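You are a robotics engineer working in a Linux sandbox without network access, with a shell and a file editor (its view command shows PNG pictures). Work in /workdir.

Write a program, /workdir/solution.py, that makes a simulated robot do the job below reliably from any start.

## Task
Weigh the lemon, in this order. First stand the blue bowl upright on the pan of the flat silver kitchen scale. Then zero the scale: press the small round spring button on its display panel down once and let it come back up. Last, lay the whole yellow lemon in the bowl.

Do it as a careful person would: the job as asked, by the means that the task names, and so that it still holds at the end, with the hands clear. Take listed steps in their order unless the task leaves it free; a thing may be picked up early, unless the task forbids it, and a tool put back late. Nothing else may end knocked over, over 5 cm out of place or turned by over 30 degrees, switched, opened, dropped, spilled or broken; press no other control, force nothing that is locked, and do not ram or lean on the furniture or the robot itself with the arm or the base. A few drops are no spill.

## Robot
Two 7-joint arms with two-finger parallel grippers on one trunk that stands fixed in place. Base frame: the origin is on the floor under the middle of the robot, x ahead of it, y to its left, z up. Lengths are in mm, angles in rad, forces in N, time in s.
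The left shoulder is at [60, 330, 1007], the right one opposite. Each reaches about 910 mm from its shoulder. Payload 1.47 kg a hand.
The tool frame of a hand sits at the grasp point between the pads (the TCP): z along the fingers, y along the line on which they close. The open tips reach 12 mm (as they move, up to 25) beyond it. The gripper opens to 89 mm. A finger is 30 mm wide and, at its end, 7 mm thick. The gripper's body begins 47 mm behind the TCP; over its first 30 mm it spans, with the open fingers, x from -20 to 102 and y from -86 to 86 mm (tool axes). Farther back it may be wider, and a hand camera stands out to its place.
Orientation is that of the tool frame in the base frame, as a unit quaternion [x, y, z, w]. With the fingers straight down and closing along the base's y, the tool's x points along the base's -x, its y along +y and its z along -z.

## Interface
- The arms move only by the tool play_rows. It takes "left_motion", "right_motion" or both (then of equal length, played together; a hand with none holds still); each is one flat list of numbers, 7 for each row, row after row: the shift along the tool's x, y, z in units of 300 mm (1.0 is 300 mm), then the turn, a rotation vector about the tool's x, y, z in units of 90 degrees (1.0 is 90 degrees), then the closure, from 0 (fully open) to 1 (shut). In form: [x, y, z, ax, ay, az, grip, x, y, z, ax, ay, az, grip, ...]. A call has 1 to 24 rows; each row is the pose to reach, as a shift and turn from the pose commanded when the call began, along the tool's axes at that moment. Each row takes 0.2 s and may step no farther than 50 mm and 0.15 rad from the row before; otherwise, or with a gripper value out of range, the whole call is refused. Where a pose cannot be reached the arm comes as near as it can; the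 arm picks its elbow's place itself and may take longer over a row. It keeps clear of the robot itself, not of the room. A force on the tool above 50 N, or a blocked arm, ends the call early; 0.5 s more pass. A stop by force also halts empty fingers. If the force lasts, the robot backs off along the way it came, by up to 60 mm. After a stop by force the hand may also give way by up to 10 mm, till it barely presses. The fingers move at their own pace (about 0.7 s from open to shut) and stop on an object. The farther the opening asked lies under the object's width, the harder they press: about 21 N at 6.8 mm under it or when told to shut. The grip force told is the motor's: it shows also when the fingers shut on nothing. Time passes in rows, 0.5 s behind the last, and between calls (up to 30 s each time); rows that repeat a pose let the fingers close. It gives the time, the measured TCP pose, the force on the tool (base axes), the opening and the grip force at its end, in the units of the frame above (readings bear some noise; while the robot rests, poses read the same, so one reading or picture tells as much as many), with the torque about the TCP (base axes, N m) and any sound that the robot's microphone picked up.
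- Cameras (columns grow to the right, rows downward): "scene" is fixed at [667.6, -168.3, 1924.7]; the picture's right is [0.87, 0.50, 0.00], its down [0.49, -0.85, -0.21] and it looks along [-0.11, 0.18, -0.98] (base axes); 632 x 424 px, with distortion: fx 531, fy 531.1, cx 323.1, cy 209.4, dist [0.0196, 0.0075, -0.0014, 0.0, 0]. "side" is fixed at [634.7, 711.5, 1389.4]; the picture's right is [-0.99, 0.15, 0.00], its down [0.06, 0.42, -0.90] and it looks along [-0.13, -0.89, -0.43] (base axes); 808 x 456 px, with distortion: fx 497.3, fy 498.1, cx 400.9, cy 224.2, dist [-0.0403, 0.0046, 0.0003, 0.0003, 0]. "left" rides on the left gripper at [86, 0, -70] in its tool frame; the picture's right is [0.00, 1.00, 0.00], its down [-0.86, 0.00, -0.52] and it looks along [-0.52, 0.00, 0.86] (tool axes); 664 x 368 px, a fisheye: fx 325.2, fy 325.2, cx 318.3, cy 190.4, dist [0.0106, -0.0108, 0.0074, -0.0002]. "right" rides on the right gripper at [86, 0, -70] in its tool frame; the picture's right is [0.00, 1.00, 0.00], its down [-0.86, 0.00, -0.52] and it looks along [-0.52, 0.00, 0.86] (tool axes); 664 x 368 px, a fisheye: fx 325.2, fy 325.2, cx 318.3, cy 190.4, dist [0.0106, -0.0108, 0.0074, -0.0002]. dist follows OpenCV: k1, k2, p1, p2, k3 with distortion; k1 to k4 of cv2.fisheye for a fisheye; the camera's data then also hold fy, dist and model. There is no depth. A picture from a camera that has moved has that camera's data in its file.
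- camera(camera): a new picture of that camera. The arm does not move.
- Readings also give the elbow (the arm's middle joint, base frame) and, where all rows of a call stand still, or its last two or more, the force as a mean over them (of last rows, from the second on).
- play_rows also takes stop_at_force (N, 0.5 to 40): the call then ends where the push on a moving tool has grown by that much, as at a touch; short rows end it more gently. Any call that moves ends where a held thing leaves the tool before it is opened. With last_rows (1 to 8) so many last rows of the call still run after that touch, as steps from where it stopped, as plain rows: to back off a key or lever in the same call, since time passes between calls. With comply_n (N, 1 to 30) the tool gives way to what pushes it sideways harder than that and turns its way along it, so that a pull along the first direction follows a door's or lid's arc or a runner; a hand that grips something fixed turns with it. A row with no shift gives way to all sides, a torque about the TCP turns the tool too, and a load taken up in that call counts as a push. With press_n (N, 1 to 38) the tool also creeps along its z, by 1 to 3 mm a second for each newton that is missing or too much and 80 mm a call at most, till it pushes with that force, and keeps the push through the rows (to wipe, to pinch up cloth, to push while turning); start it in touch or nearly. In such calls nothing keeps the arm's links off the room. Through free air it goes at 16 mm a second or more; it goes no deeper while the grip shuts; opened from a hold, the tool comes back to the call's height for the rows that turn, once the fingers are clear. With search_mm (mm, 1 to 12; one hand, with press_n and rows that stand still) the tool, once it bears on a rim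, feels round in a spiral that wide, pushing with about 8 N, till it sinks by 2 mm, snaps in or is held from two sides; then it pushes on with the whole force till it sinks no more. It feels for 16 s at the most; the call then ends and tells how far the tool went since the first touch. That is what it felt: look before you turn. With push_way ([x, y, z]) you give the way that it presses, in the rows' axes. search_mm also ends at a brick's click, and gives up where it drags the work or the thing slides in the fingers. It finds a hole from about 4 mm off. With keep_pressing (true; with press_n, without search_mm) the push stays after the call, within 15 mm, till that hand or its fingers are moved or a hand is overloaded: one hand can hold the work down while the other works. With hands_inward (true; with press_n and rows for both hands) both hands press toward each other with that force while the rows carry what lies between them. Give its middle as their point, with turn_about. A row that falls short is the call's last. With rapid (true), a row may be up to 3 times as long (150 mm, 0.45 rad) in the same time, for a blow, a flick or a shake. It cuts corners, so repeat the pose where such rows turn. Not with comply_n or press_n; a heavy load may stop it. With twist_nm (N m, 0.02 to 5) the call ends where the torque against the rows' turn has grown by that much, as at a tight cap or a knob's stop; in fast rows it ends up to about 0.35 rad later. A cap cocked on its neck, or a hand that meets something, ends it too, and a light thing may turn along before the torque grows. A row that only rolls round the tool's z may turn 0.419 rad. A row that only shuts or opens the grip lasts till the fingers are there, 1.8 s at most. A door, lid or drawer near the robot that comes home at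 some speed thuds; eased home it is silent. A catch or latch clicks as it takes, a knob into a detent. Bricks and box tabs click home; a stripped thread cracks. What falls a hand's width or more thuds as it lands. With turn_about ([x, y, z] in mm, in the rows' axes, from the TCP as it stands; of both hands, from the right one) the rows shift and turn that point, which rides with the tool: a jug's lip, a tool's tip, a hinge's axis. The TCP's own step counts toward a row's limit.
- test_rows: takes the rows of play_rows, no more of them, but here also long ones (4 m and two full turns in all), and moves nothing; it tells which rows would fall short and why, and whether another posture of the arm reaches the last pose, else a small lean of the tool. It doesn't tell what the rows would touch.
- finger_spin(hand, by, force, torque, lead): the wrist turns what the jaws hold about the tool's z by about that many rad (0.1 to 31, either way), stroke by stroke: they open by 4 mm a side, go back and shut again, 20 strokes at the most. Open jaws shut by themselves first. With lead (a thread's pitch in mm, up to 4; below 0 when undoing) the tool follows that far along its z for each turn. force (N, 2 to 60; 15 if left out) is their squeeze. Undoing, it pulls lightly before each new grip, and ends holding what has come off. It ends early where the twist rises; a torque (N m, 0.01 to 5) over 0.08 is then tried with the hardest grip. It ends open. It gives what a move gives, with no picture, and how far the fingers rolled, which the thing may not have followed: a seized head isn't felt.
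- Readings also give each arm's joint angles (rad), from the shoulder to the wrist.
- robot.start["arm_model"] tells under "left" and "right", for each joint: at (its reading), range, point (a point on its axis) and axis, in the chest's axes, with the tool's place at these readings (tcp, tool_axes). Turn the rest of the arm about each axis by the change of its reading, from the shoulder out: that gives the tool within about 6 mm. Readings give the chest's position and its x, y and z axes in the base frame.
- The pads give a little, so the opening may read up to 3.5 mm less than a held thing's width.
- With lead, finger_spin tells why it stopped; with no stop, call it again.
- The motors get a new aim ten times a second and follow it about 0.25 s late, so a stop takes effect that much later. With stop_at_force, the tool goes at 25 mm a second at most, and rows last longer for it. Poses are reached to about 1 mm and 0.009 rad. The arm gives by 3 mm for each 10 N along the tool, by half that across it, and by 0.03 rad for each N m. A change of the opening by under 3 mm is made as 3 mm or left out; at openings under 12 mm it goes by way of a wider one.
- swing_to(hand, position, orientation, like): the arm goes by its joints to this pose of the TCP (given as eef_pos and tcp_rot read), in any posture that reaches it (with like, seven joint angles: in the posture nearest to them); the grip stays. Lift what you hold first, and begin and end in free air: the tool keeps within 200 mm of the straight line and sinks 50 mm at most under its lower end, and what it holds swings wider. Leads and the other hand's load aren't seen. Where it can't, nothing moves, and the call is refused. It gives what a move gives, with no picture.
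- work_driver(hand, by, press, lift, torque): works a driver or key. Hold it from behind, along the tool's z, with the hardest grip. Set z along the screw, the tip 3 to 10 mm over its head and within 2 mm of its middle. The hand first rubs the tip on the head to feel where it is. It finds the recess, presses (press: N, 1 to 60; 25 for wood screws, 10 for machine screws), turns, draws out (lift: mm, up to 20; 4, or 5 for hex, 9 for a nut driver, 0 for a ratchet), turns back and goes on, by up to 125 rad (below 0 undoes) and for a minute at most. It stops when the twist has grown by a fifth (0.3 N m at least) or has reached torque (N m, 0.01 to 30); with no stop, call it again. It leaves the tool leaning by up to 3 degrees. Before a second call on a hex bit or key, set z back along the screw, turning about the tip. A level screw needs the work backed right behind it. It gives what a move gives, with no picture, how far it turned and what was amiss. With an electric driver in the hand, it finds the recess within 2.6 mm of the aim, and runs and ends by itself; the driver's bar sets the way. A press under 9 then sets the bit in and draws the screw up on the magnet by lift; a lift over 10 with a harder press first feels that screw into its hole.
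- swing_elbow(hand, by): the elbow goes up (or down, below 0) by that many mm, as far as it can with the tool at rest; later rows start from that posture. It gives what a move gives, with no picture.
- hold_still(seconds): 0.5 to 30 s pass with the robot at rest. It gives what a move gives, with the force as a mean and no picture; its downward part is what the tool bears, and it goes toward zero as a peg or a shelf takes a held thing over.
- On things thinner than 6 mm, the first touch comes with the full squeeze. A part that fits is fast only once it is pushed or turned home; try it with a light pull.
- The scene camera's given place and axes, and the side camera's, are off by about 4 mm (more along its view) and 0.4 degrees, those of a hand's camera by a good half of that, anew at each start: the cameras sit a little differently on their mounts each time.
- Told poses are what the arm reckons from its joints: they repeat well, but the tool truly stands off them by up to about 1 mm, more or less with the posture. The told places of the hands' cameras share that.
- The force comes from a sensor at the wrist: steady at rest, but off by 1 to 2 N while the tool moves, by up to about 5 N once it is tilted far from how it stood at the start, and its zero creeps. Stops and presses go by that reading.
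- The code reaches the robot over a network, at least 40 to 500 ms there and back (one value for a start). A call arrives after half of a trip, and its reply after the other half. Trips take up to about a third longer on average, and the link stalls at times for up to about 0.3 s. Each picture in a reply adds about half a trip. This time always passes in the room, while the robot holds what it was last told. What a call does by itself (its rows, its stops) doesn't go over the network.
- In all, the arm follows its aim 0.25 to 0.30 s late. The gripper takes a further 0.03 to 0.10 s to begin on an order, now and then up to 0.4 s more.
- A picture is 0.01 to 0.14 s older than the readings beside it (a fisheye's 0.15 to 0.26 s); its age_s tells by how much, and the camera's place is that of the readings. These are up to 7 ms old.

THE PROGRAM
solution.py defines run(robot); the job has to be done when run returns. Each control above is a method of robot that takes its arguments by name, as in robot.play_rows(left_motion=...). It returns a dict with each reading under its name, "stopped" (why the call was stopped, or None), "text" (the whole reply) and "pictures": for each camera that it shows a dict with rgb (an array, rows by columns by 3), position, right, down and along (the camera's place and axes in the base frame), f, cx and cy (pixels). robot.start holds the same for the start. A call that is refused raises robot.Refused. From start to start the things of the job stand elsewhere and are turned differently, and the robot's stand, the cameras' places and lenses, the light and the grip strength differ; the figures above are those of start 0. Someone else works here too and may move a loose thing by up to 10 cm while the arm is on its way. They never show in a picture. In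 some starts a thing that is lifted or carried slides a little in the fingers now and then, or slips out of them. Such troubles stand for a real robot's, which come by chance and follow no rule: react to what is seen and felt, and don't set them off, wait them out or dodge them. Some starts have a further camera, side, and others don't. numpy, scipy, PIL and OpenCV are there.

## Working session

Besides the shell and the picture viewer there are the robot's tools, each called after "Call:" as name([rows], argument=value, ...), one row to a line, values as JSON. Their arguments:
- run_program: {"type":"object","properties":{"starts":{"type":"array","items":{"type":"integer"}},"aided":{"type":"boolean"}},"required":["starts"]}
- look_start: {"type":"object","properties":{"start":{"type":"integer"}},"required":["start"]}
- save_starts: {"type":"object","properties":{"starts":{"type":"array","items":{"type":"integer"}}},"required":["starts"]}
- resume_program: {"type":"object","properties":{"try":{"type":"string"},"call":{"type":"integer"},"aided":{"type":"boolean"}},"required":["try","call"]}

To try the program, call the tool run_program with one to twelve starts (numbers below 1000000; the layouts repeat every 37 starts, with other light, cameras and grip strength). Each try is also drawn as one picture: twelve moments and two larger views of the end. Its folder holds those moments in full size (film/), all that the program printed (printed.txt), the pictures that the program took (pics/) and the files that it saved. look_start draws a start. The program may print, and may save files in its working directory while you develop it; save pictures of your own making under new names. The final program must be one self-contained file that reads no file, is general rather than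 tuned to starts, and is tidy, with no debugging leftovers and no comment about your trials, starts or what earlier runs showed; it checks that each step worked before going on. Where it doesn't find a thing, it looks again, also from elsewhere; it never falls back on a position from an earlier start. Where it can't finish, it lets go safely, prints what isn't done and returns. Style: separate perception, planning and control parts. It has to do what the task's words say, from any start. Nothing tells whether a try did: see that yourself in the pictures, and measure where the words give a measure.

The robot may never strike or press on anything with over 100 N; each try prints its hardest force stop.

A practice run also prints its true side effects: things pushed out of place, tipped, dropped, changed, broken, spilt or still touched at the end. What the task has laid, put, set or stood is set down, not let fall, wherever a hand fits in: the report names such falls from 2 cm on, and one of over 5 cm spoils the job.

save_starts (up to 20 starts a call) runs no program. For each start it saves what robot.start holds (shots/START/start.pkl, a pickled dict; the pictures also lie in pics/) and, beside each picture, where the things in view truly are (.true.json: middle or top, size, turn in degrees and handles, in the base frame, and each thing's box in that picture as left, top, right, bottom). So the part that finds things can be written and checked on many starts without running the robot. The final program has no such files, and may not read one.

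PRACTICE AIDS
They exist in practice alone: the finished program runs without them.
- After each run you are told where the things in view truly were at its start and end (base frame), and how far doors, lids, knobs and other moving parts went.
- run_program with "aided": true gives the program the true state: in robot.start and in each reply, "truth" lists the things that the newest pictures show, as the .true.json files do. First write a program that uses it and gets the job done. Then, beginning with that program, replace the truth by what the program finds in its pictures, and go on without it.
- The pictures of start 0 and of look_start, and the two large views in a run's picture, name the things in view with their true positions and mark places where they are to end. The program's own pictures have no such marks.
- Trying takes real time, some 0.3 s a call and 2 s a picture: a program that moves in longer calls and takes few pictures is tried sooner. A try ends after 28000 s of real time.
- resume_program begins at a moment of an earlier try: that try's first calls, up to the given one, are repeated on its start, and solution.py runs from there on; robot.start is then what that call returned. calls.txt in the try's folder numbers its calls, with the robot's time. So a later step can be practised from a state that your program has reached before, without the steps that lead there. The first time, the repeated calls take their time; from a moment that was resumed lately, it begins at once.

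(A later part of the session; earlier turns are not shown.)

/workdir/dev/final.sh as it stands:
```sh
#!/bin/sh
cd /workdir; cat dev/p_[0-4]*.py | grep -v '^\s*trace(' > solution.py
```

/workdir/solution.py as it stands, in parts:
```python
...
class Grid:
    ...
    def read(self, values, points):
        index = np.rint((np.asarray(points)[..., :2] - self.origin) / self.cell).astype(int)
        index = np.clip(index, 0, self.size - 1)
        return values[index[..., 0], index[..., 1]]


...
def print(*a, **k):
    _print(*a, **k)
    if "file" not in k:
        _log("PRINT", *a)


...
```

Call:
run_program(starts=[116,117,118,119,120,121,122,123,124,128,129,130], aided=true)

```text
start 116: the program ran to its end; ended at 168 s after 105 calls; force stops 0; side effects: none; picture: runs/019_start116/film.png
truly, at the start (base frame, mm): cereal bowl middle [656.0, -168.0, 949.0], turned 40.0 degrees; kitchen scale pan top [734.0, 173.0, 933.0], turned -90.0 degrees; kitchen scale tare button middle [630.0, 118.0, 934.0], slid to -0.0 (shut 0.0, open 2.0); lemon middle [801.0, -46.0, 941.0], turned -107.0 degrees
truly, at the end (base frame, mm): cereal bowl middle [738.0, 173.0, 967.0], turned 61.0 degrees; kitchen scale pan top [734.0, 173.0, 933.0], turned -90.0 degrees; kitchen scale tare button middle [630.0, 118.0, 934.0], slid to -0.0 (shut 0.0, open 2.0); lemon middle [724.0, 165.0, 969.0], turned -100.0 degrees
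truly, parts that move: kitchen scale tare button slides from 0 (shut) to 2 (open) mm: -0 at the start, -0 to 2 on the way, -0 at the end; baking drawer slides from 0 (shut) to 400 (open) mm: 0 at the start, 0 to 0 on the way, 0 at the end; dial turns from 0 (shut) to 355 (open) degrees: 0 at the start, 0 to 0 on the way, 0 at the end; pantry drawer slides from 0 (shut) to 400 (open) mm: 0 at the start, 0 to 0 on the way, 0 at the end
Done: the bowl stands on the zeroed scale with the lemon in it.

start 117: the program ran to its end; ended at 193 s after 104 calls; force stops 0; side effects: none; picture: runs/019_start117/film.png
truly, at the start (base frame, mm): cereal bowl middle [866.0, -237.0, 949.0], turned 115.0 degrees; kitchen scale pan top [647.0, 86.0, 933.0], turned -90.0 degrees; kitchen scale tare button middle [543.0, 31.0, 934.0], slid to -0.0 (shut 0.0, open 2.0); lemon middle [509.0, -99.0, 941.0], turned -110.0 degrees; kitchen scale middle [629.0, 86.0, 924.0], turned -90.0 degrees
truly, at the end (base frame, mm): cereal bowl middle [648.0, 86.0, 967.0], turned 138.0 degrees; kitchen scale pan top [647.0, 86.0, 933.0], turned -90.0 degrees; kitchen scale tare button middle [543.0, 31.0, 934.0], slid to -0.0 (shut 0.0, open 2.0); lemon middle [645.0, 84.0, 967.0], turned -68.0 degrees
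truly, parts that move: kitchen scale tare button slides from 0 (shut) to 2 (open) mm: -0 at the start, -0 to 2 on the way, -0 at the end; baking drawer slides from 0 (shut) to 400 (open) mm: 0 at the start, 0 to 0 on the way, 0 at the end; dial turns from 0 (shut) to 355 (open) degrees: 0 at the start, 0 to 0 on the way, 0 at the end; pantry drawer slides from 0 (shut) to 400 (open) mm: 0 at the start, 0 to 0 on the way, 0 at the end
Done: the bowl stands on the zeroed scale with the lemon in it.

start 118: the program ran to its end; ended at 174 s after 103 calls; force stops 0; side effects: none; picture: runs/019_start118/film.png
truly, at the start (base frame, mm): cereal bowl middle [758.0, -61.0, 949.0], turned 166.0 degrees; kitchen scale pan top [648.0, 172.0, 933.0], turned -90.0 degrees; kitchen scale tare button middle [544.0, 117.0, 934.0], slid to -0.0 (shut 0.0, open 2.0); lemon middle [500.0, -190.0, 941.0], turned -109.0 degrees; kitchen scale middle [630.0, 172.0, 924.0], turned -90.0 degrees
truly, at the end (base frame, mm): cereal bowl middle [651.0, 173.0, 967.0], turned -176.0 degrees; kitchen scale pan top [648.0, 172.0, 933.0], turned -90.0 degrees; kitchen scale tare button middle [544.0, 117.0, 934.0], slid to -0.0 (shut 0.0, open 2.0); lemon middle [648.0, 170.0, 967.0], turned -65.0 degrees
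truly, parts that move: kitchen scale tare button slides from 0 (shut) to 2 (open) mm: -0 at the start, -0 to 2 on the way, -0 at the end; baking drawer slides from 0 (shut) to 400 (open) mm: 0 at the start, 0 to 0 on the way, 0 at the end; dial turns from 0 (shut) to 355 (open) degrees: 0 at the start, 0 to 0 on the way, 0 at the end; pantry drawer slides from 0 (shut) to 400 (open) mm: 0 at the start, 0 to 0 on the way, 0 at the end
Done: the bowl stands on the zeroed scale with the lemon in it.

start 119: the program ran to its end; ended at 193 s after 108 calls; force stops 0; side effects: none; picture: runs/019_start119/film.png
truly, at the start (base frame, mm): cereal bowl middle [608.0, -315.0, 949.0], turned -148.0 degrees; kitchen scale pan top [658.0, 97.0, 933.0], turned -90.0 degrees; kitchen scale tare button middle [554.0, 42.0, 934.0], slid to -0.0 (shut 0.0, open 2.0); lemon middle [526.0, -159.0, 941.0], turned -122.0 degrees; kitchen scale middle [640.0, 97.0, 924.0], turned -90.0 degrees
truly, at the end (base frame, mm): cereal bowl middle [652.0, 103.0, 967.0], turned -106.0 degrees; kitchen scale pan top [658.0, 97.0, 933.0], turned -90.0 degrees; kitchen scale tare button middle [554.0, 42.0, 934.0], slid to -0.0 (shut 0.0, open 2.0); lemon middle [658.0, 105.0, 967.0], turned -97.0 degrees
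truly, parts that move: kitchen scale tare button slides from 0 (shut) to 2 (open) mm: -0 at the start, -0 to 2 on the way, -0 at the end; baking drawer slides from 0 (shut) to 400 (open) mm: 0 at the start, 0 to 0 on the way, 0 at the end; dial turns from 0 (shut) to 355 (open) degrees: 0 at the start, 0 to 0 on the way, 0 at the end; pantry drawer slides from 0 (shut) to 400 (open) mm: 0 at the start, 0 to 0 on the way, 0 at the end
Done: the bowl stands on the zeroed scale with the lemon in it.

start 120: the program ran to its end; ended at 208 s after 105 calls; force stops 0; side effects: none; picture: runs/019_start120/film.png
truly, at the start (base frame, mm): cereal bowl middle [815.0, -88.0, 949.0], turned 154.0 degrees; kitchen scale pan top [657.0, 163.0, 933.0], turned -90.0 degrees; kitchen scale tare button middle [553.0, 108.0, 934.0], slid to -0.0 (shut 0.0, open 2.0); lemon middle [564.0, -193.0, 941.0], turned 121.0 degrees; kitchen scale middle [639.0, 163.0, 924.0], turned -90.0 degrees
truly, at the end (base frame, mm): cereal bowl middle [656.0, 164.0, 967.0], turned 176.0 degrees; kitchen scale pan top [657.0, 163.0, 933.0], turned -90.0 degrees; kitchen scale tare button middle [553.0, 108.0, 934.0], slid to -0.0 (shut 0.0, open 2.0); lemon middle [657.0, 163.0, 967.0], turned 86.0 degrees
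truly, parts that move: kitchen scale tare button slides from 0 (shut) to 2 (open) mm: -0 at the start, -0 to 2 on the way, -0 at the end; baking drawer slides from 0 (shut) to 400 (open) mm: 0 at the start, 0 to 0 on the way, 0 at the end; dial turns from 0 (shut) to 355 (open) degrees: 0 at the start, 0 to 0 on the way, 0 at the end; pantry drawer slides from 0 (shut) to 400 (open) mm: 0 at the start, 0 to 0 on the way, 0 at the end
Done: the bowl stands on the zeroed scale with the lemon in it.

start 121: the program ran to its end; ended at 265 s after 156 calls; force stops 0; side effects: none; picture: runs/019_start121/film.png
truly, at the start (base frame, mm): cereal bowl middle [873.0, -39.0, 949.0], turned -112.0 degrees; kitchen scale pan top [775.0, 214.0, 933.0], turned -90.0 degrees; kitchen scale tare button middle [671.0, 159.0, 934.0], slid to -0.0 (shut 0.0, open 2.0); lemon middle [593.0, -110.0, 941.0], turned -89.0 degrees
truly, at the end (base frame, mm): cereal bowl middle [780.0, 212.0, 967.0], turned -54.0 degrees; kitchen scale pan top [775.0, 215.0, 933.0], turned -90.0 degrees; kitchen scale tare button middle [671.0, 160.0, 934.0], slid to -0.0 (shut 0.0, open 2.0); lemon middle [776.0, 211.0, 967.0], turned -86.0 degrees
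truly, parts that move: kitchen scale tare button slides from 0 (shut) to 2 (open) mm: -0 at the start, -0 to 2 on the way, -0 at the end; dial turns from 0 (shut) to 355 (open) degrees: 0 at the start, 0 to 0 on the way, 0 at the end; baking drawer slides from 0 (shut) to 400 (open) mm: 0 at the start, 0 to 0 on the way, 0 at the end; pantry drawer slides from 0 (shut) to 400 (open) mm: 0 at the start, 0 to 0 on the way, 0 at the end
Done: the bowl stands on the zeroed scale with the lemon in it.

start 122: the program ran to its end; ended at 168 s after 105 calls; force stops 0; side effects: none; picture: runs/019_start122/film.png
truly, at the start (base frame, mm): cereal bowl middle [852.0, -152.0, 949.0], turned 178.0 degrees; kitchen scale pan top [654.0, 93.0, 933.0], turned -90.0 degrees; kitchen scale tare button middle [550.0, 38.0, 934.0], slid to -0.0 (shut 0.0, open 2.0); lemon middle [608.0, -153.0, 941.0], turned 108.0 degrees; kitchen scale middle [636.0, 93.0, 924.0], turned -90.0 degrees
truly, at the end (base frame, mm): cereal bowl middle [655.0, 97.0, 967.0], turned -163.0 degrees; kitchen scale pan top [654.0, 93.0, 933.0], turned -90.0 degrees; kitchen scale tare button middle [550.0, 38.0, 934.0], slid to -0.0 (shut 0.0, open 2.0); lemon middle [653.0, 100.0, 967.0], turned 112.0 degrees
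truly, parts that move: kitchen scale tare button slides from 0 (shut) to 2 (open) mm: -0 at the start, -0 to 2 on the way, -0 at the end; baking drawer slides from 0 (shut) to 400 (open) mm: 0 at the start, 0 to 0 on the way, 0 at the end; dial turns from 0 (shut) to 355 (open) degrees: 0 at the start, 0 to 0 on the way, 0 at the end; pantry drawer slides from 0 (shut) to 400 (open) mm: 0 at the start, 0 to 0 on the way, 0 at the end
Done: the bowl stands on the zeroed scale with the lemon in it.

start 123: the program ran to its end; ended at 180 s after 108 calls; force stops 0; side effects: none; picture: runs/019_start123/film.png
truly, at the start (base frame, mm): cereal bowl middle [623.0, -269.0, 949.0], turned 153.0 degrees; kitchen scale pan top [714.0, 105.0, 933.0], turned -90.0 degrees; kitchen scale tare button middle [610.0, 50.0, 934.0], slid to -0.0 (shut 0.0, open 2.0); lemon middle [802.0, -122.0, 941.0], turned 92.0 degrees
truly, at the end (base frame, mm): cereal bowl middle [714.0, 102.0, 967.0], turned 172.0 degrees; kitchen scale pan top [714.0, 105.0, 933.0], turned -90.0 degrees; kitchen scale tare button middle [610.0, 50.0, 934.0], slid to -0.0 (shut 0.0, open 2.0); lemon middle [716.0, 106.0, 967.0], turned 138.0 degrees
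truly, parts that move: kitchen scale tare button slides from 0 (shut) to 2 (open) mm: -0 at the start, -0 to 2 on the way, -0 at the end; baking drawer slides from 0 (shut) to 400 (open) mm: 0 at the start, 0 to 0 on the way, 0 at the end; dial turns from 0 (shut) to 355 (open) degrees: 0 at the start, 0 to 0 on the way, 0 at the end; pantry drawer slides from 0 (shut) to 400 (open) mm: 0 at the start, 0 to 0 on the way, 0 at the end
Done: the bowl stands on the zeroed scale with the lemon in it.

start 124: the program ran to its end; ended at 160 s after 106 calls; force stops 0; side effects: none; picture: runs/019_start124/film.png
truly, at the start (base frame, mm): cereal bowl middle [697.0, 445.0, 949.0], turned 68.0 degrees; kitchen scale pan top [447.0, 472.0, 933.0], turned -45.0 degrees; kitchen scale tare button middle [412.0, 359.0, 934.0], slid to -0.0 (shut 0.0, open 2.0); lemon middle [650.0, 186.0, 941.0], turned 28.0 degrees; kitchen scale middle [434.0, 459.0, 924.0], turned -45.0 degrees
truly, at the end (base frame, mm): cereal bowl middle [448.0, 466.0, 967.0], turned 45.0 degrees; kitchen scale pan top [447.0, 472.0, 933.0], turned -45.0 degrees; kitchen scale tare button middle [412.0, 359.0, 934.0], slid to -0.0 (shut 0.0, open 2.0); lemon middle [447.0, 467.0, 967.0], turned 90.0 degrees; kitchen scale middle [434.0, 459.0, 924.0], turned -45.0 degrees
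truly, parts that move: kitchen scale tare button slides from 0 (shut) to 2 (open) mm: -0 at the start, -0 to 2 on the way, -0 at the end; baking drawer slides from 0 (shut) to 400 (open) mm: 0 at the start, 0 to 0 on the way, 0 at the end; dial turns from 0 (shut) to 355 (open) degrees: 0 at the start, 0 to 0 on the way, 0 at the end; pantry drawer slides from 0 (shut) to 400 (open) mm: 0 at the start, 0 to 0 on the way, 0 at the end
Done: the bowl stands on the zeroed scale with the lemon in it.

start 128: the program ran to its end; ended at 161 s after 106 calls; force stops 0; side effects: none; picture: runs/019_start128/film.png
truly, at the start (base frame, mm): cereal bowl middle [667.0, 506.0, 949.0], turned 149.0 degrees; kitchen scale pan top [397.0, 519.0, 933.0], turned -45.0 degrees; kitchen scale tare button middle [362.0, 406.0, 934.0], slid to -0.0 (shut 0.0, open 2.0); lemon middle [526.0, 278.0, 941.0], turned 133.0 degrees; kitchen scale middle [384.0, 506.0, 924.0], turned -45.0 degrees
truly, at the end (base frame, mm): cereal bowl middle [402.0, 520.0, 967.0], turned -174.0 degrees; kitchen scale pan top [397.0, 519.0, 933.0], turned -45.0 degrees; kitchen scale tare button middle [362.0, 406.0, 934.0], slid to -0.0 (shut 0.0, open 2.0); lemon middle [400.0, 517.0, 967.0], turned 178.0 degrees; kitchen scale middle [384.0, 506.0, 924.0], turned -45.0 degrees
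truly, parts that move: kitchen scale tare button slides from 0 (shut) to 2 (open) mm: -0 at the start, -0 to 2 on the way, -0 at the end; baking drawer slides from 0 (shut) to 400 (open) mm: 0 at the start, 0 to 0 on the way, 0 at the end; dial turns from 0 (shut) to 355 (open) degrees: 0 at the start, 0 to 0 on the way, 0 at the end; pantry drawer slides from 0 (shut) to 400 (open) mm: 0 at the start, 0 to 0 on the way, 0 at the end
Done: the bowl stands on the zeroed scale with the lemon in it.

start 129: the program ran to its end; ended at 169 s after 106 calls; force stops 0; side effects: none; picture: runs/019_start129/film.png
truly, at the start (base frame, mm): cereal bowl middle [623.0, -299.0, 949.0], turned 11.0 degrees; kitchen scale pan top [615.0, 55.0, 933.0], turned -90.0 degrees; kitchen scale tare button middle [512.0, 0.0, 934.0], slid to -0.0 (shut 0.0, open 2.0); lemon middle [524.0, -180.0, 941.0], turned 26.0 degrees; kitchen scale middle [597.0, 55.0, 924.0], turned -90.0 degrees
truly, at the end (base frame, mm): cereal bowl middle [621.0, 56.0, 967.0], turned 52.0 degrees; kitchen scale pan top [615.0, 55.0, 933.0], turned -90.0 degrees; kitchen scale tare button middle [512.0, 0.0, 934.0], slid to -0.0 (shut 0.0, open 2.0); lemon middle [624.0, 57.0, 967.0], turned 43.0 degrees
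truly, parts that move: kitchen scale tare button slides from 0 (shut) to 2 (open) mm: -0 at the start, -0 to 2 on the way, -0 at the end; baking drawer slides from 0 (shut) to 400 (open) mm: 0 at the start, 0 to 0 on the way, 0 at the end; dial turns from 0 (shut) to 355 (open) degrees: 0 at the start, 0 to 0 on the way, 0 at the end; pantry drawer slides from 0 (shut) to 400 (open) mm: 0 at the start, 0 to 0 on the way, 0 at the end
Done: the bowl stands on the zeroed scale with the lemon in it.

start 130: the program ran to its end; ended at 165 s after 105 calls; force stops 0; side effects: none; picture: runs/019_start130/film.png
truly, at the start (base frame, mm): cereal bowl middle [701.0, -92.0, 949.0], turned -63.0 degrees; kitchen scale pan top [667.0, 224.0, 933.0], turned -90.0 degrees; kitchen scale tare button middle [563.0, 169.0, 934.0], slid to -0.0 (shut 0.0, open 2.0); lemon middle [557.0, 13.0, 941.0], turned -37.0 degrees
truly, at the end (base frame, mm): cereal bowl middle [669.0, 223.0, 967.0], turned -44.0 degrees; kitchen scale pan top [667.0, 224.0, 933.0], turned -90.0 degrees; kitchen scale tare button middle [563.0, 169.0, 934.0], slid to -0.0 (shut 0.0, open 2.0); lemon middle [665.0, 221.0, 967.0], turned -42.0 degrees
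truly, parts that move: kitchen scale tare button slides from 0 (shut) to 2 (open) mm: -0 at the start, -0 to 2 on the way, -0 at the end; baking drawer slides from 0 (shut) to 400 (open) mm: 0 at the start, 0 to 0 on the way, 0 at the end; dial turns from 0 (shut) to 355 (open) degrees: 0 at the start, 0 to 0 on the way, 0 at the end; pantry drawer slides from 0 (shut) to 400 (open) mm: 0 at the start, 0 to 0 on the way, 0 at the end
Done: the bowl stands on the zeroed scale with the lemon in it.
```

```bash
cd /workdir && python dev/scan.py 'runs/019*' | sed "s/'[0-9]*: stopped in row 3 ([a-z]* hand): the held thing left the tool; the comman'/LT/g" | cut -c1-330
```

```text
019_start116 err {'ss': 6, 'bs': 8, 'ls': 7, 'sh': 3, 'bh': 2, 'held': 2, 'lh': 4} grip [[12.9], [56.9, 55.8, 55.4]] click [2.5] maxF 7 lemonN [11.6] 14.4 []
019_start117 err {'ss': 5, 'bs': 7, 'ls': 5, 'sh': 3, 'bh': 3, 'held': 4, 'lh': 2} grip [[13.3], [56.6, 56.2]] click [2.4] maxF 8 lemonN [10.3] 11.4 []
019_start118 err {'ss': 7, 'bs': 5, 'ls': 6, 'sh': 3, 'bh': 7, 'held': 7, 'lh': 4} grip [[12.8], [57.2]] click [3.1] maxF 7 lemonN [11.3] 11.7 []
019_start119 err {'ss': 5, 'bs': 10, 'ls': 8, 'sh': 3, 'bh': 5, 'held': 9, 'lh': 5} grip [[12.1], [57.7, 57.3]] click [2.4] maxF 6 lemonN [12.2] 14.8 ['89: stopped in row 3 (right hand): the held thing left the tool; the comma']
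019_start120 err {'ss': 5, 'bs': 3, 'ls': 2, 'sh': 4, 'bh': 4, 'held': 3, 'lh': 6} grip [[12.4], [58.0, 57.6, 58.0]] click [2.9] maxF 7 lemonN [10.7] 11.2 [LT]
019_start121 err {'ss': 7, 'bs': 9, 'ls': 3, 'bh': 4, 'held': 4, 'sh': 4, 'lh': 4} grip [[13.2, 12.8], [11.7, 12.1], [57.2, 56.8, 56.3]] click [3.4] maxF 8 lemonN [15.1] 15.1 ['bowl jumped [-23. -73.   0.] @17']
019_start122 err {'ss': 6, 'bs': 5, 'ls': 7, 'sh': 6, 'bh': 5, 'held': 4, 'lh': 4} grip [[13.7, 13.2], [57.5, 57.1, 56.5, 55.6]] click [1.8] maxF 6 lemonN [14.4] 15.8 []
019_start123 err {'ss': 2, 'bs': 2, 'ls': 5, 'sh': 3, 'bh': 2, 'held': 5, 'lh': 4} grip [[12.5, 12.0, 11.5], [56.8, 56.0, 61.2]] click [2.2] maxF 6 lemonN [14.3] 14.8 []
019_start124 err {'ss': 13, 'bs': 13, 'ls': 10, 'sh': 2, 'bh': 3, 'held': 7, 'lh': 3} grip [[12.2], [57.6, 56.9]] click [2.8] maxF 7 lemonN [14.6] 15.3 []
019_start128 err {'ss': 7, 'bs': 7, 'ls': 7, 'sh': 5, 'bh': 4, 'held': 5, 'lh': 7} grip [[12.0, 12.5], [57.3]] click [2.7] maxF 7 lemonN [10.5] 11.3 []
019_start129 err {'ss': 10, 'bs': 8, 'ls': 10, 'sh': 4, 'bh': 5, 'held': 5, 'lh': 7} grip [[12.0], [56.8]] click [2.3] maxF 6 lemonN [14.1] 14.2 []
019_start130 err {'ss': 9, 'bs': 7, 'ls': 5, 'sh': 1, 'bh': 2, 'held': 3, 'lh': 3} grip [[12.7], [58.0]] click [2.7] maxF 8 lemonN [13.1] 13.9 [LT]
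```

```bash
cd /workdir && sh dev/final.sh && grep -c "trace\|Spy" solution.py; wc -l solution.py; python3 -c "import ast,sys; ast.parse(open('solution.py').read()); print('ok')"
```

```text
0
1503 solution.py
ok
```

```bash
cd /workdir && sed -n 1,520p solution.py
```

```text
"""Weigh the lemon: stand the bowl on the scale, zero the scale, lay the lemon in the bowl.

Lengths are in mm, angles in rad, forces in N, all in the robot's base frame.
The parts: known shapes, perception, planning, control, and the job that joins them.
"""
import itertools
from dataclasses import dataclass

import cv2
import numpy as np
from scipy import ndimage
from scipy.optimize import least_squares
from scipy.spatial.transform import Rotation

# ======================================================================================
# Known shapes and geometry
# ======================================================================================

UP = np.array([0.0, 0.0, 1.0])
HANDS = ("left", "right")

STANDARD_WORKTOP = 915.0                    # holds unless the pictures show another height
TRUNK_ROOM = 350.0                          # nearer to the origin than this there is only the robot

BOWL_RADIUS, BOWL_HEIGHT, BOWL_FLOOR = 74.0, 68.0, 11.0
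BOWL_WALL_SLOPE = np.radians(20)            # of the wall at the rim, from the vertical
BOWL_PROFILE = np.array([(33, 0), (45, 14), (56, 26), (64, 38), (70, 52), (75, 68)], float)

LEMON_RADIUS, LEMON_HALF_LENGTH = 30.0, 38.0

# The scale's own frame: origin in the middle of the pan, x away from the display, y to the left.
SCALE_HEIGHT = 18.0
SCALE_MIDDLE, SCALE_HALF, SCALE_CORNER = np.array([-18.0, 0.0]), np.array([110.0, 85.0]), 20.0
DISPLAY_MIDDLE, DISPLAY_HALF = np.array([-104.0, 0.0]), np.array([12.0, 30.0])
BUTTON_MIDDLE, BUTTON_RADIUS, BUTTON_RISE = np.array([-104.0, -55.0]), 9.0, 2.5


def unit(vector):
    vector = np.asarray(vector, float)
    return vector / np.maximum(np.linalg.norm(vector, axis=-1, keepdims=True), 1e-9)


def heading(angle):
    """The level unit vector(s) at that azimuth."""
    angle = np.asarray(angle, float)
    return np.stack([np.cos(angle), np.sin(angle), np.zeros_like(angle)], -1)


def azimuth(vector):
    return np.arctan2(vector[..., 1], vector[..., 0])


def wrap(angle):
    return (angle + np.pi) % (2 * np.pi) - np.pi


def level_distance(a, b):
    return np.linalg.norm(np.asarray(a)[..., :2] - np.asarray(b)[..., :2], axis=-1)


def at_height(point, z):
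    return np.array([point[0], point[1], z], float)


def circle(count):
    return heading(np.linspace(0, 2 * np.pi, count, endpoint=False))


def turn(axis, angle):
    return Rotation.from_rotvec(unit(axis) * angle).as_matrix()


def tilt_onto(axis):
    """The least turn that takes the vertical onto the axis."""
    return turn(np.cross(UP, axis), np.arccos(np.clip(axis[2], -1, 1)))


@dataclass
class Pose:
    """A place and the axes (as columns) of a frame."""
    position: np.ndarray
    axes: np.ndarray

    def shifted(self, shift):
        return Pose(self.position + shift, self.axes)

    def backed(self, distance):
        """Drawn back along its own z."""
        return self.shifted(-distance * self.axes[:, 2])

    def place(self, points):
        return np.asarray(points) @ self.axes.T + self.position

    def local(self, points):
        return (np.asarray(points) - self.position) @ self.axes

    def moved_with(self, before, after):
        """Where it comes to if it rides with a frame that goes from one pose to another."""
        return Pose(after.place(before.local(self.position)), after.axes @ before.axes.T @ self.axes)

    def turn_to(self, other):
        """The rotation vector, in its own axes, that leads to the other pose."""
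        return Rotation.from_matrix(self.axes.T @ other.axes).as_rotvec()

    def resembles(self, other, distance, angle):
        return bool(np.linalg.norm(self.position - other.position) < distance
                    and np.sum(self.axes * other.axes) > 1 + 2 * np.cos(angle))

    def toward(self, other, share):
        partial = Rotation.from_rotvec(self.turn_to(other) * share).as_matrix()
        return Pose(self.position + (other.position - self.position) * share, self.axes @ partial)


@dataclass
class Bowl:
    rim: np.ndarray                         # the middle of the rim
    axis: np.ndarray

    @property
    def foot(self):
        return self.rim - self.axis * BOWL_HEIGHT

    @property
    def tilt(self):
        return np.arccos(np.clip(self.axis[2], -1, 1))

    @property
    def frame(self):
        return Pose(self.rim, tilt_onto(self.axis))

    def rim_near(self, point):
        return self.frame.place(heading(azimuth(self.frame.local(point))) * BOWL_RADIUS)

    def surface(self):
        """Points on its outside."""
        rings = [circle(20) * radius + UP * height for radius, height in BOWL_PROFILE]
        return self.frame.place(np.vstack(rings + [np.zeros((1, 3))]) - UP * BOWL_HEIGHT)


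@dataclass
class Lemon:
    centre: np.ndarray
    long_way: float                         # the azimuth of its long axis

    @property
    def foot(self):
        return self.centre - UP * LEMON_RADIUS

    @property
    def frame(self):
        return Pose(self.centre, np.eye(3))

    def surface(self):
        """Points on its underside, with room for the tips."""
        rings = [circle(12) * radius + UP * height for radius, height in
                 ((LEMON_HALF_LENGTH, 0), (30, -18), (14, -LEMON_RADIUS))]
        return self.centre + np.vstack(rings)


@dataclass
class Scale:
    pan: np.ndarray                         # the middle of the pan's top
    yaw: float

    @property
    def frame(self):
        return Pose(self.pan, turn(UP, self.yaw))

    def place(self, points, rise=0.0):
        points = np.asarray(points, float)
        return self.frame.place(np.concatenate([points, np.full_like(points[..., :1], rise)], -1))

    @property
    def button(self):
        return self.place(BUTTON_MIDDLE, BUTTON_RISE)

    def covers(self, points, margin=0.0):
        return np.all(np.abs(self.frame.local(points)[..., :2] - SCALE_MIDDLE) <= SCALE_HALF + margin, -1)

    def way_off(self, point):
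        """The level direction that leads off the scale over the edge nearest to the point."""
        local, core = self.frame.local(point)[:2] - SCALE_MIDDLE, SCALE_HALF - 2 * SCALE_CORNER
        return unit(self.place(local - np.clip(local, -core, core)) - self.pan)


# ======================================================================================
# Perception
# ======================================================================================

class Grid:
    """A level square of cells; rows run along x, columns along y."""

    def __init__(self, middle, half, cell):
        self.cell = cell
        self.size = int(2 * half / cell) + 1
        self.origin = np.asarray(middle[:2], float) - half

    def points(self, z):
        steps = np.arange(self.size) * self.cell
        x, y = np.meshgrid(self.origin[0] + steps, self.origin[1] + steps, indexing="ij")
        return np.stack([x, y, np.full_like(x, z)], -1)

    def point(self, index, z):
        return at_height(self.origin + np.asarray(index) * self.cell, z)

    def read(self, values, points):
        index = np.rint((np.asarray(points)[..., :2] - self.origin) / self.cell).astype(int)
        index = np.clip(index, 0, self.size - 1)
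        return values[index[..., 0], index[..., 1]]


class View:
    """A picture together with the camera that took it."""

    def __init__(self, picture):
        self.rgb = np.asarray(picture["rgb"], np.float32)
        self.position = np.asarray(picture["position"], float)
        self.axes = np.array([picture["right"], picture["down"], picture["along"]], float)
        self.focal = np.array([picture["f"], picture.get("fy", picture["f"])], float)
        self.centre = np.array([picture["cx"], picture["cy"]], float)
        self.fisheye = picture.get("model") == "fisheye"
        self.dist = np.asarray(picture.get("dist", np.zeros(5)), float)

    def project(self, points):
        """Pixels of the points, and whether they lie in the picture."""
        x, y, z = np.moveaxis((np.asarray(points) - self.position) @ self.axes.T, -1, 0)
        if self.fisheye:
            radius = np.hypot(x, y) + 1e-9
            angle = np.arctan2(radius, z)
            gain = angle * np.polyval(np.r_[self.dist[::-1], 1], angle ** 2) / radius
            u, v, seen = x * gain, y * gain, angle < 1.0
        else:
            k1, k2, p1, p2, k3 = self.dist
            x, y = x / np.maximum(z, 1), y / np.maximum(z, 1)
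            r2 = np.minimum(x * x + y * y, 2)
            gain = np.polyval([k3, k2, k1, 1], r2)
            u = x * gain + 2 * p1 * x * y + p2 * (r2 + 2 * x * x)
            v = y * gain + 2 * p2 * x * y + p1 * (r2 + 2 * y * y)
            seen = r2 < 2
        pixels = np.stack([u, v], -1) * self.focal + self.centre
        limit = np.array(self.rgb.shape[1::-1]) - 2
        return pixels, seen & np.all((pixels >= 1) & (pixels <= limit), -1)

    def rays(self, pixels):
        matrix = np.array([[self.focal[0], 0, self.centre[0]], [0, self.focal[1], self.centre[1]], [0, 0, 1]])
        undistort = cv2.fisheye.undistortPoints if self.fisheye else cv2.undistortPoints
        flat = undistort(np.asarray(pixels, float).reshape(-1, 1, 2), matrix, self.dist).reshape(-1, 2)
        return unit(np.c_[flat, np.ones(len(flat))] @ self.axes)

    def along_to(self, ray, z):
        """Where a ray from the camera comes down to that height."""
        return self.position + ray * (z - self.position[2]) / min(ray[2], -1e-3)

    def pixel_size(self, point):
        return np.linalg.norm(point - self.position) / self.focal[0]

    def colours(self, points, blur=0.7):
        """Log colours at the points, so that differences do not depend on the light; and which are seen."""
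        pixels, seen = self.project(points)
        pixels = np.clip(pixels, -9, 9999).astype(np.float32).reshape(len(pixels), -1, 2)
        picture = np.log(cv2.GaussianBlur(self.rgb, (0, 0), blur) + 8)
        found = cv2.remap(picture, pixels, None, cv2.INTER_LINEAR, borderMode=cv2.BORDER_REPLICATE)
        return found.reshape(seen.shape + (3,)), seen

    def from_above(self, grid, z):
        """The level at that height as seen from straight above."""
        size = self.pixel_size(grid.point([grid.size / 2] * 2, z))
        return self.colours(grid.points(z), max(0.7, 0.4 * grid.cell / size))


def brightness(colours):
    return colours.mean(-1)


def greenness(colours):
    return colours[..., 1] - 0.7 * colours[..., 0] - 0.3 * colours[..., 2]


def blueness(colours):
    return colours[..., 2] - colours[..., 0]


def creaminess(colours):
    """High on the bowl's inside, low on its blue outside and in shadow."""
    return 1.5 * colours[..., 0] - 0.5 * colours[..., 2]


def peaks(values, spacing, count):
    tops = np.argwhere(values == ndimage.maximum_filter(values, spacing))
    return tops[np.argsort(-values[tops[:, 0], tops[:, 1]])[:count]]


def falling_edges(view, points, normals, reach, feature, rise_weight=0.0):
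    """Along each normal, the place where the feature falls (or else rises) most steeply, and how sharply."""
    size = view.pixel_size(points.mean(0))
    step = size / 2
    offsets = np.arange(-np.ceil(reach / step) - 3, np.ceil(reach / step) + 4) * step
    colours, seen = view.colours(points[:, None] + offsets[:, None] * normals[:, None], 0.9)
    values = feature(colours)
    fall = values[:, :-6] - values[:, 6:]
    best = np.maximum(fall, -rise_weight * fall).argmax(1)
    sharp = fall[np.arange(len(best)), best]
    inside = (best > 0) & (best < fall.shape[1] - 1) & seen.all(1)
    return points + normals * offsets[3:-3][best][:, None], (np.abs(sharp) if rise_weight else sharp) * inside


# ---- the bowl -------------------------------------------------------------------------

def rim_guesses(view, near, reach, z):
    """Places with an edge all round at the bowl's radius, best of all one that darkens outward."""
    grid = Grid(near, reach + BOWL_RADIUS, 3.0)
    colours, seen = view.from_above(grid, z)
    values = creaminess(colours)
    along_x, along_y = np.gradient(values)
    way = np.arctan2(along_y, along_x)
    weight = ndimage.binary_erosion(seen) * (1 - 0.02 / (np.hypot(along_x, along_y) + 0.02))
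    offsets = Grid((0, 0), BOWL_RADIUS + 10, grid.cell).points(0)
    ring = np.exp(-0.5 * ((np.linalg.norm(offsets, axis=-1) - BOWL_RADIUS) / 2.5) ** 2)
    match = sum(cv2.filter2D(weight * wave(order * way), -1, ring * wave(order * azimuth(-offsets)),
                             borderType=cv2.BORDER_CONSTANT) * order
                for order in (1, 2) for wave in (np.cos, np.sin))
    return [grid.point(index, z) for index in peaks(match, 15, 4)]


def fit_rim(view, guess, upright=False, pinch=None):
    """Fit the rim to the picture; gives the bowl and the share of its rim in view that is borne out.

    A close picture tells height and tilt as well; in a far one they stay as guessed.
    pinch is the pose of a hand that holds the bowl: its fingers hide the rim, which passes between them.
    """
    bowl, ring = guess, circle(90)
    size = view.pixel_size(guess.rim)
    close = size < 1.1
    freedoms = 2 if not close else 3 if upright else 5
    slack = max(0.8, 0.6 * size)
    for reach in (12, 9, 5, 3) if close else (9, 5):
        outward = ring @ bowl.frame.axes.T
        if pinch is not None:
            outward = outward[outward @ unit(pinch.position - bowl.rim) < 0.88]
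        points = bowl.rim + outward * BOWL_RADIUS
        edges, sharp = falling_edges(view, points, outward, max(reach, 2 * size), creaminess, rise_weight=0.4)
        rays = unit(edges[sharp > 0.05] - view.position)
        if len(rays) < 20:
            return bowl, 0.0

        def moved(change, base=bowl):
            change = np.r_[change, np.zeros(5 - len(change))]
            return Bowl(base.rim + change[:3], unit(base.axis + np.r_[change[3:], 0] / BOWL_RADIUS))

        def misses(change):
            trial = moved(change)
            depth = (trial.rim - view.position) @ trial.axis / (rays @ trial.axis)
            return np.linalg.norm(view.position + rays * depth[:, None] - trial.rim, axis=1) - BOWL_RADIUS

        def residuals(change):
            aside = 0.0 if pinch is None else pinch.local(moved(change).rim_near(pinch.position))[1]
            return np.r_[misses(change), 0.03 * change[2:], np.repeat(0.3 * aside, 8)]

        change = least_squares(residuals, np.zeros(freedoms), loss="cauchy", f_scale=slack).x
        in_view = max(view.project(points)[1].sum(), 0.7 * len(ring))
        support = np.sum(np.abs(misses(change)) < 2 * slack) / in_view
        bowl = moved(change)
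    return bowl, support


def find_held_bowl(view, expected, pinch):
    """The bowl in the fingers: as expected, or slid down or drooping; None if the picture doesn't tell."""
    pivot = Pose(expected.rim_near(pinch.position), np.eye(3))
    hinge = np.cross(UP, expected.rim - pivot.position)
    fits = []
    for slide, droop in itertools.product((0, -4, 4, 10), (0, -0.06, 0.06, 0.2)):
        sagged = Pose(pivot.position + pinch.axes[:, 2] * slide, turn(hinge, droop))
        frame = expected.frame.moved_with(pivot, sagged)
        fits.append(fit_rim(view, Bowl(frame.position, frame.axes[:, 2]), pinch=pinch))
    bowl, support = max(fits, key=lambda fit: fit[1] - 0.004 * np.linalg.norm(fit[0].rim - expected.rim))
    return bowl if support > 0.55 else None


def blue_share(view, bowl):
    """How much of the bowl's outer wall looks blue, of what faces the camera; None if little does."""
    points = bowl.frame.place(circle(48) * 69 - UP * 16)
    normals = (circle(48) * 0.92 - UP * 0.38) @ bowl.frame.axes.T
    colours, seen = view.colours(points[:, None])
    facing = seen[:, 0] & (np.sum(normals * unit(view.position - points), -1) > 0.12)
    return np.mean(blueness(colours[facing, 0]) > 0.2) if facing.sum() >= 5 else None


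def pale_inside(view, bowl):
    """Whether a light, creamy wall lies inside the rim."""
    colours, seen = view.colours(bowl.frame.place(np.stack([circle(24) * radius for radius in (52, 60, 67)])), 1.5)
    inside, usual = colours[seen], np.log(np.median(view.rgb) + 8)
    return len(inside) > 30 and np.median(brightness(inside)) > usual - 0.35 and np.median(blueness(inside)) < 0.1


def find_bowl(view, near, reach, rim_heights, last=None):
    """The bowl, open side up, with its rim near one of these heights or about as it was last seen; or None."""
    guesses = [Bowl(guess, UP) for z in rim_heights for guess in rim_guesses(view, near, reach, z)
               if level_distance(guess, (0, 0)) > TRUNK_ROOM]
    fits = [fit_rim(view, guess) for guess in [last, *guesses] if guess is not None]
    likely_axis = UP if last is None else last.axis
    for bowl, support in sorted(fits, key=lambda fit: 0.4 * np.linalg.norm(fit[0].axis - likely_axis) - fit[1]):
        blue = blue_share(view, bowl)
        if support > 0.5 and pale_inside(view, bowl) and (blue is None or blue > 0.2):
            return bowl
    return None


# ---- the scale ------------------------------------------------------------------------

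def box_outline(middle, half, corner=0.0, spacing=5.0):
    """Points on the straight sides of a rounded box, and their outward normals."""
    points, normals = [], []
    for across in (0, 1):
        span = half[1 - across] - corner
        for sign in (-1, 1):
            normal = np.eye(2)[across] * sign
            for along in np.linspace(-span, span, int(2 * span / spacing) + 1):
                points.append(middle + normal * half[across] + np.eye(2)[1 - across] * along)
                normals.append(normal)
    return np.array(points), np.array(normals)


def button_guesses(view, near, reach, z):
    """Dark spots of the button's size with lighter ground all round."""
    grid = Grid(near, reach + 150, 2.0)
    colours, seen = view.from_above(grid, z)
    values = cv2.GaussianBlur(brightness(colours), (0, 0), 0.8)

    def around(radius):
        return np.array([np.roll(values, np.rint(way[:2] * radius / grid.cell).astype(int), (0, 1))
                         for way in circle(12)])

    contrast = np.sort(around(BUTTON_RADIUS + 6), 0)[1] - np.sort(around(BUTTON_RADIUS - 3), 0)[-4]
    contrast *= ndimage.binary_erosion(seen, iterations=6)
    return [grid.point(index, z) for index in peaks(contrast, 9, 30) if contrast[tuple(index)] > 0.1]


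def display_heading(view, button):
    """The scale's yaw that puts a green display beside this button, and how plainly it shows."""
    yaws = np.radians(np.arange(0, 360, 3))
    border, normals = box_outline(DISPLAY_MIDDLE - BUTTON_MIDDLE, DISPLAY_HALF, 3, 4)
    offsets = np.stack([border - 3 * normals, border + 4 * normals])
    along, across = heading(yaws)[:, None, None], heading(yaws + np.pi / 2)[:, None, None]
    colours, seen = view.colours(button + offsets[..., :1] * along + offsets[..., 1:] * across,
                                 max(1.0, 1.5 / view.pixel_size(button)))
    step = (greenness(colours[:, 0]) - greenness(colours[:, 1])) * seen.all(1)
    plain = np.clip(step, -0.12, 0.12).mean(1)
    return yaws[plain.argmax()], plain.max()


def fit_scale(view, scale):
    """Fit the scale's outline to the picture; gives it and the share of the outline borne out."""
    outline, normals = box_outline(SCALE_MIDDLE, SCALE_HALF, SCALE_CORNER)
    size = view.pixel_size(scale.pan)
    slack = max(1.0, 0.6 * size)
    button = scale.button
    for reach in (12, 6, 4):
        outward = scale.place(normals) - scale.pan
        edges, sharp = falling_edges(view, scale.place(outline), outward, max(reach, 2 * size), brightness)
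        used = sharp > 0.05

        def moved(change, base=scale):
            return Scale(base.pan + np.r_[change[:2], 0], base.yaw + change[2] / 100)

        def misses(change):
            return np.sum((moved(change).frame.local(edges[used])[:, :2] - outline[used]) * normals[used], 1)

        def residuals(change):
            return np.r_[misses(change), np.repeat((moved(change).button - button)[:2], 8), 0.1 * change]

        change = least_squares(residuals, np.zeros(3), loss="cauchy", f_scale=slack).x
        support = np.sum(np.abs(misses(change)) < 2.5 * slack) / len(outline)
        scale = moved(change)
    return scale, support


def find_scale(view, near, reach, z, last=None):
    """The scale with its top at that height, by its button, display and outline; or None.

    With its panel hidden, most of its outline has to show where it was last seen.
    """
    fits = []
    if last is not None:
        scale, support = fit_scale(view, last)
        if support > 0.62:
            fits.append((0.03 * support, scale))
    for button in button_guesses(view, near, reach, z + BUTTON_RISE):
        button = view.along_to(unit(button - view.position), z)
        yaw, plain = display_heading(view, button)
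        if plain > 0.025:
            scale, support = fit_scale(view, Scale(button - turn(UP, yaw)[:, :2] @ BUTTON_MIDDLE, yaw))
            if support > 0.2:
                fits.append((plain * support, scale))
    return max(fits, key=lambda fit: fit[0])[1] if fits else None


def locate_button(view, scale):
    """The middle of the button's top, from its own outline in a close picture; or None."""
    middle, ring = scale.button, circle(36)
    for reach in (5, 3):
        edges, sharp = falling_edges(view, middle + ring * BUTTON_RADIUS, ring, reach,
                                     lambda colours: -brightness(colours))
        edges = edges[sharp > 0.1]
        if len(edges) < 20:
            return None
        fit = least_squares(lambda xy: level_distance(edges, xy) - BUTTON_RADIUS, middle[:2], loss="cauchy")
        middle = at_height(fit.x, middle[2])
    return middle if np.median(np.abs(fit.fun)) < 1.2 else None


def display_shows_load(view, scale):
    """True if the display shows several digits, False for a lone zero, None if it can't be read."""
    rows, columns = np.meshgrid(np.arange(-9.5, 10, 0.5), np.arange(-28, 28.1, 0.5), indexing="ij")
    colours, seen = view.colours(scale.place(DISPLAY_MIDDLE + np.stack([rows, columns], -1)))
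    if not seen.all() or view.pixel_size(scale.button) > 1.3:
        return None
    values = brightness(colours)
    ink = values < np.percentile(values, 75) - 0.35
    inked = columns[0][ink.sum(0) >= 3]
    if not inked.size or not 0.05 < ink.mean() < 0.5 or abs(inked.min() + inked.max()) > 9:
```

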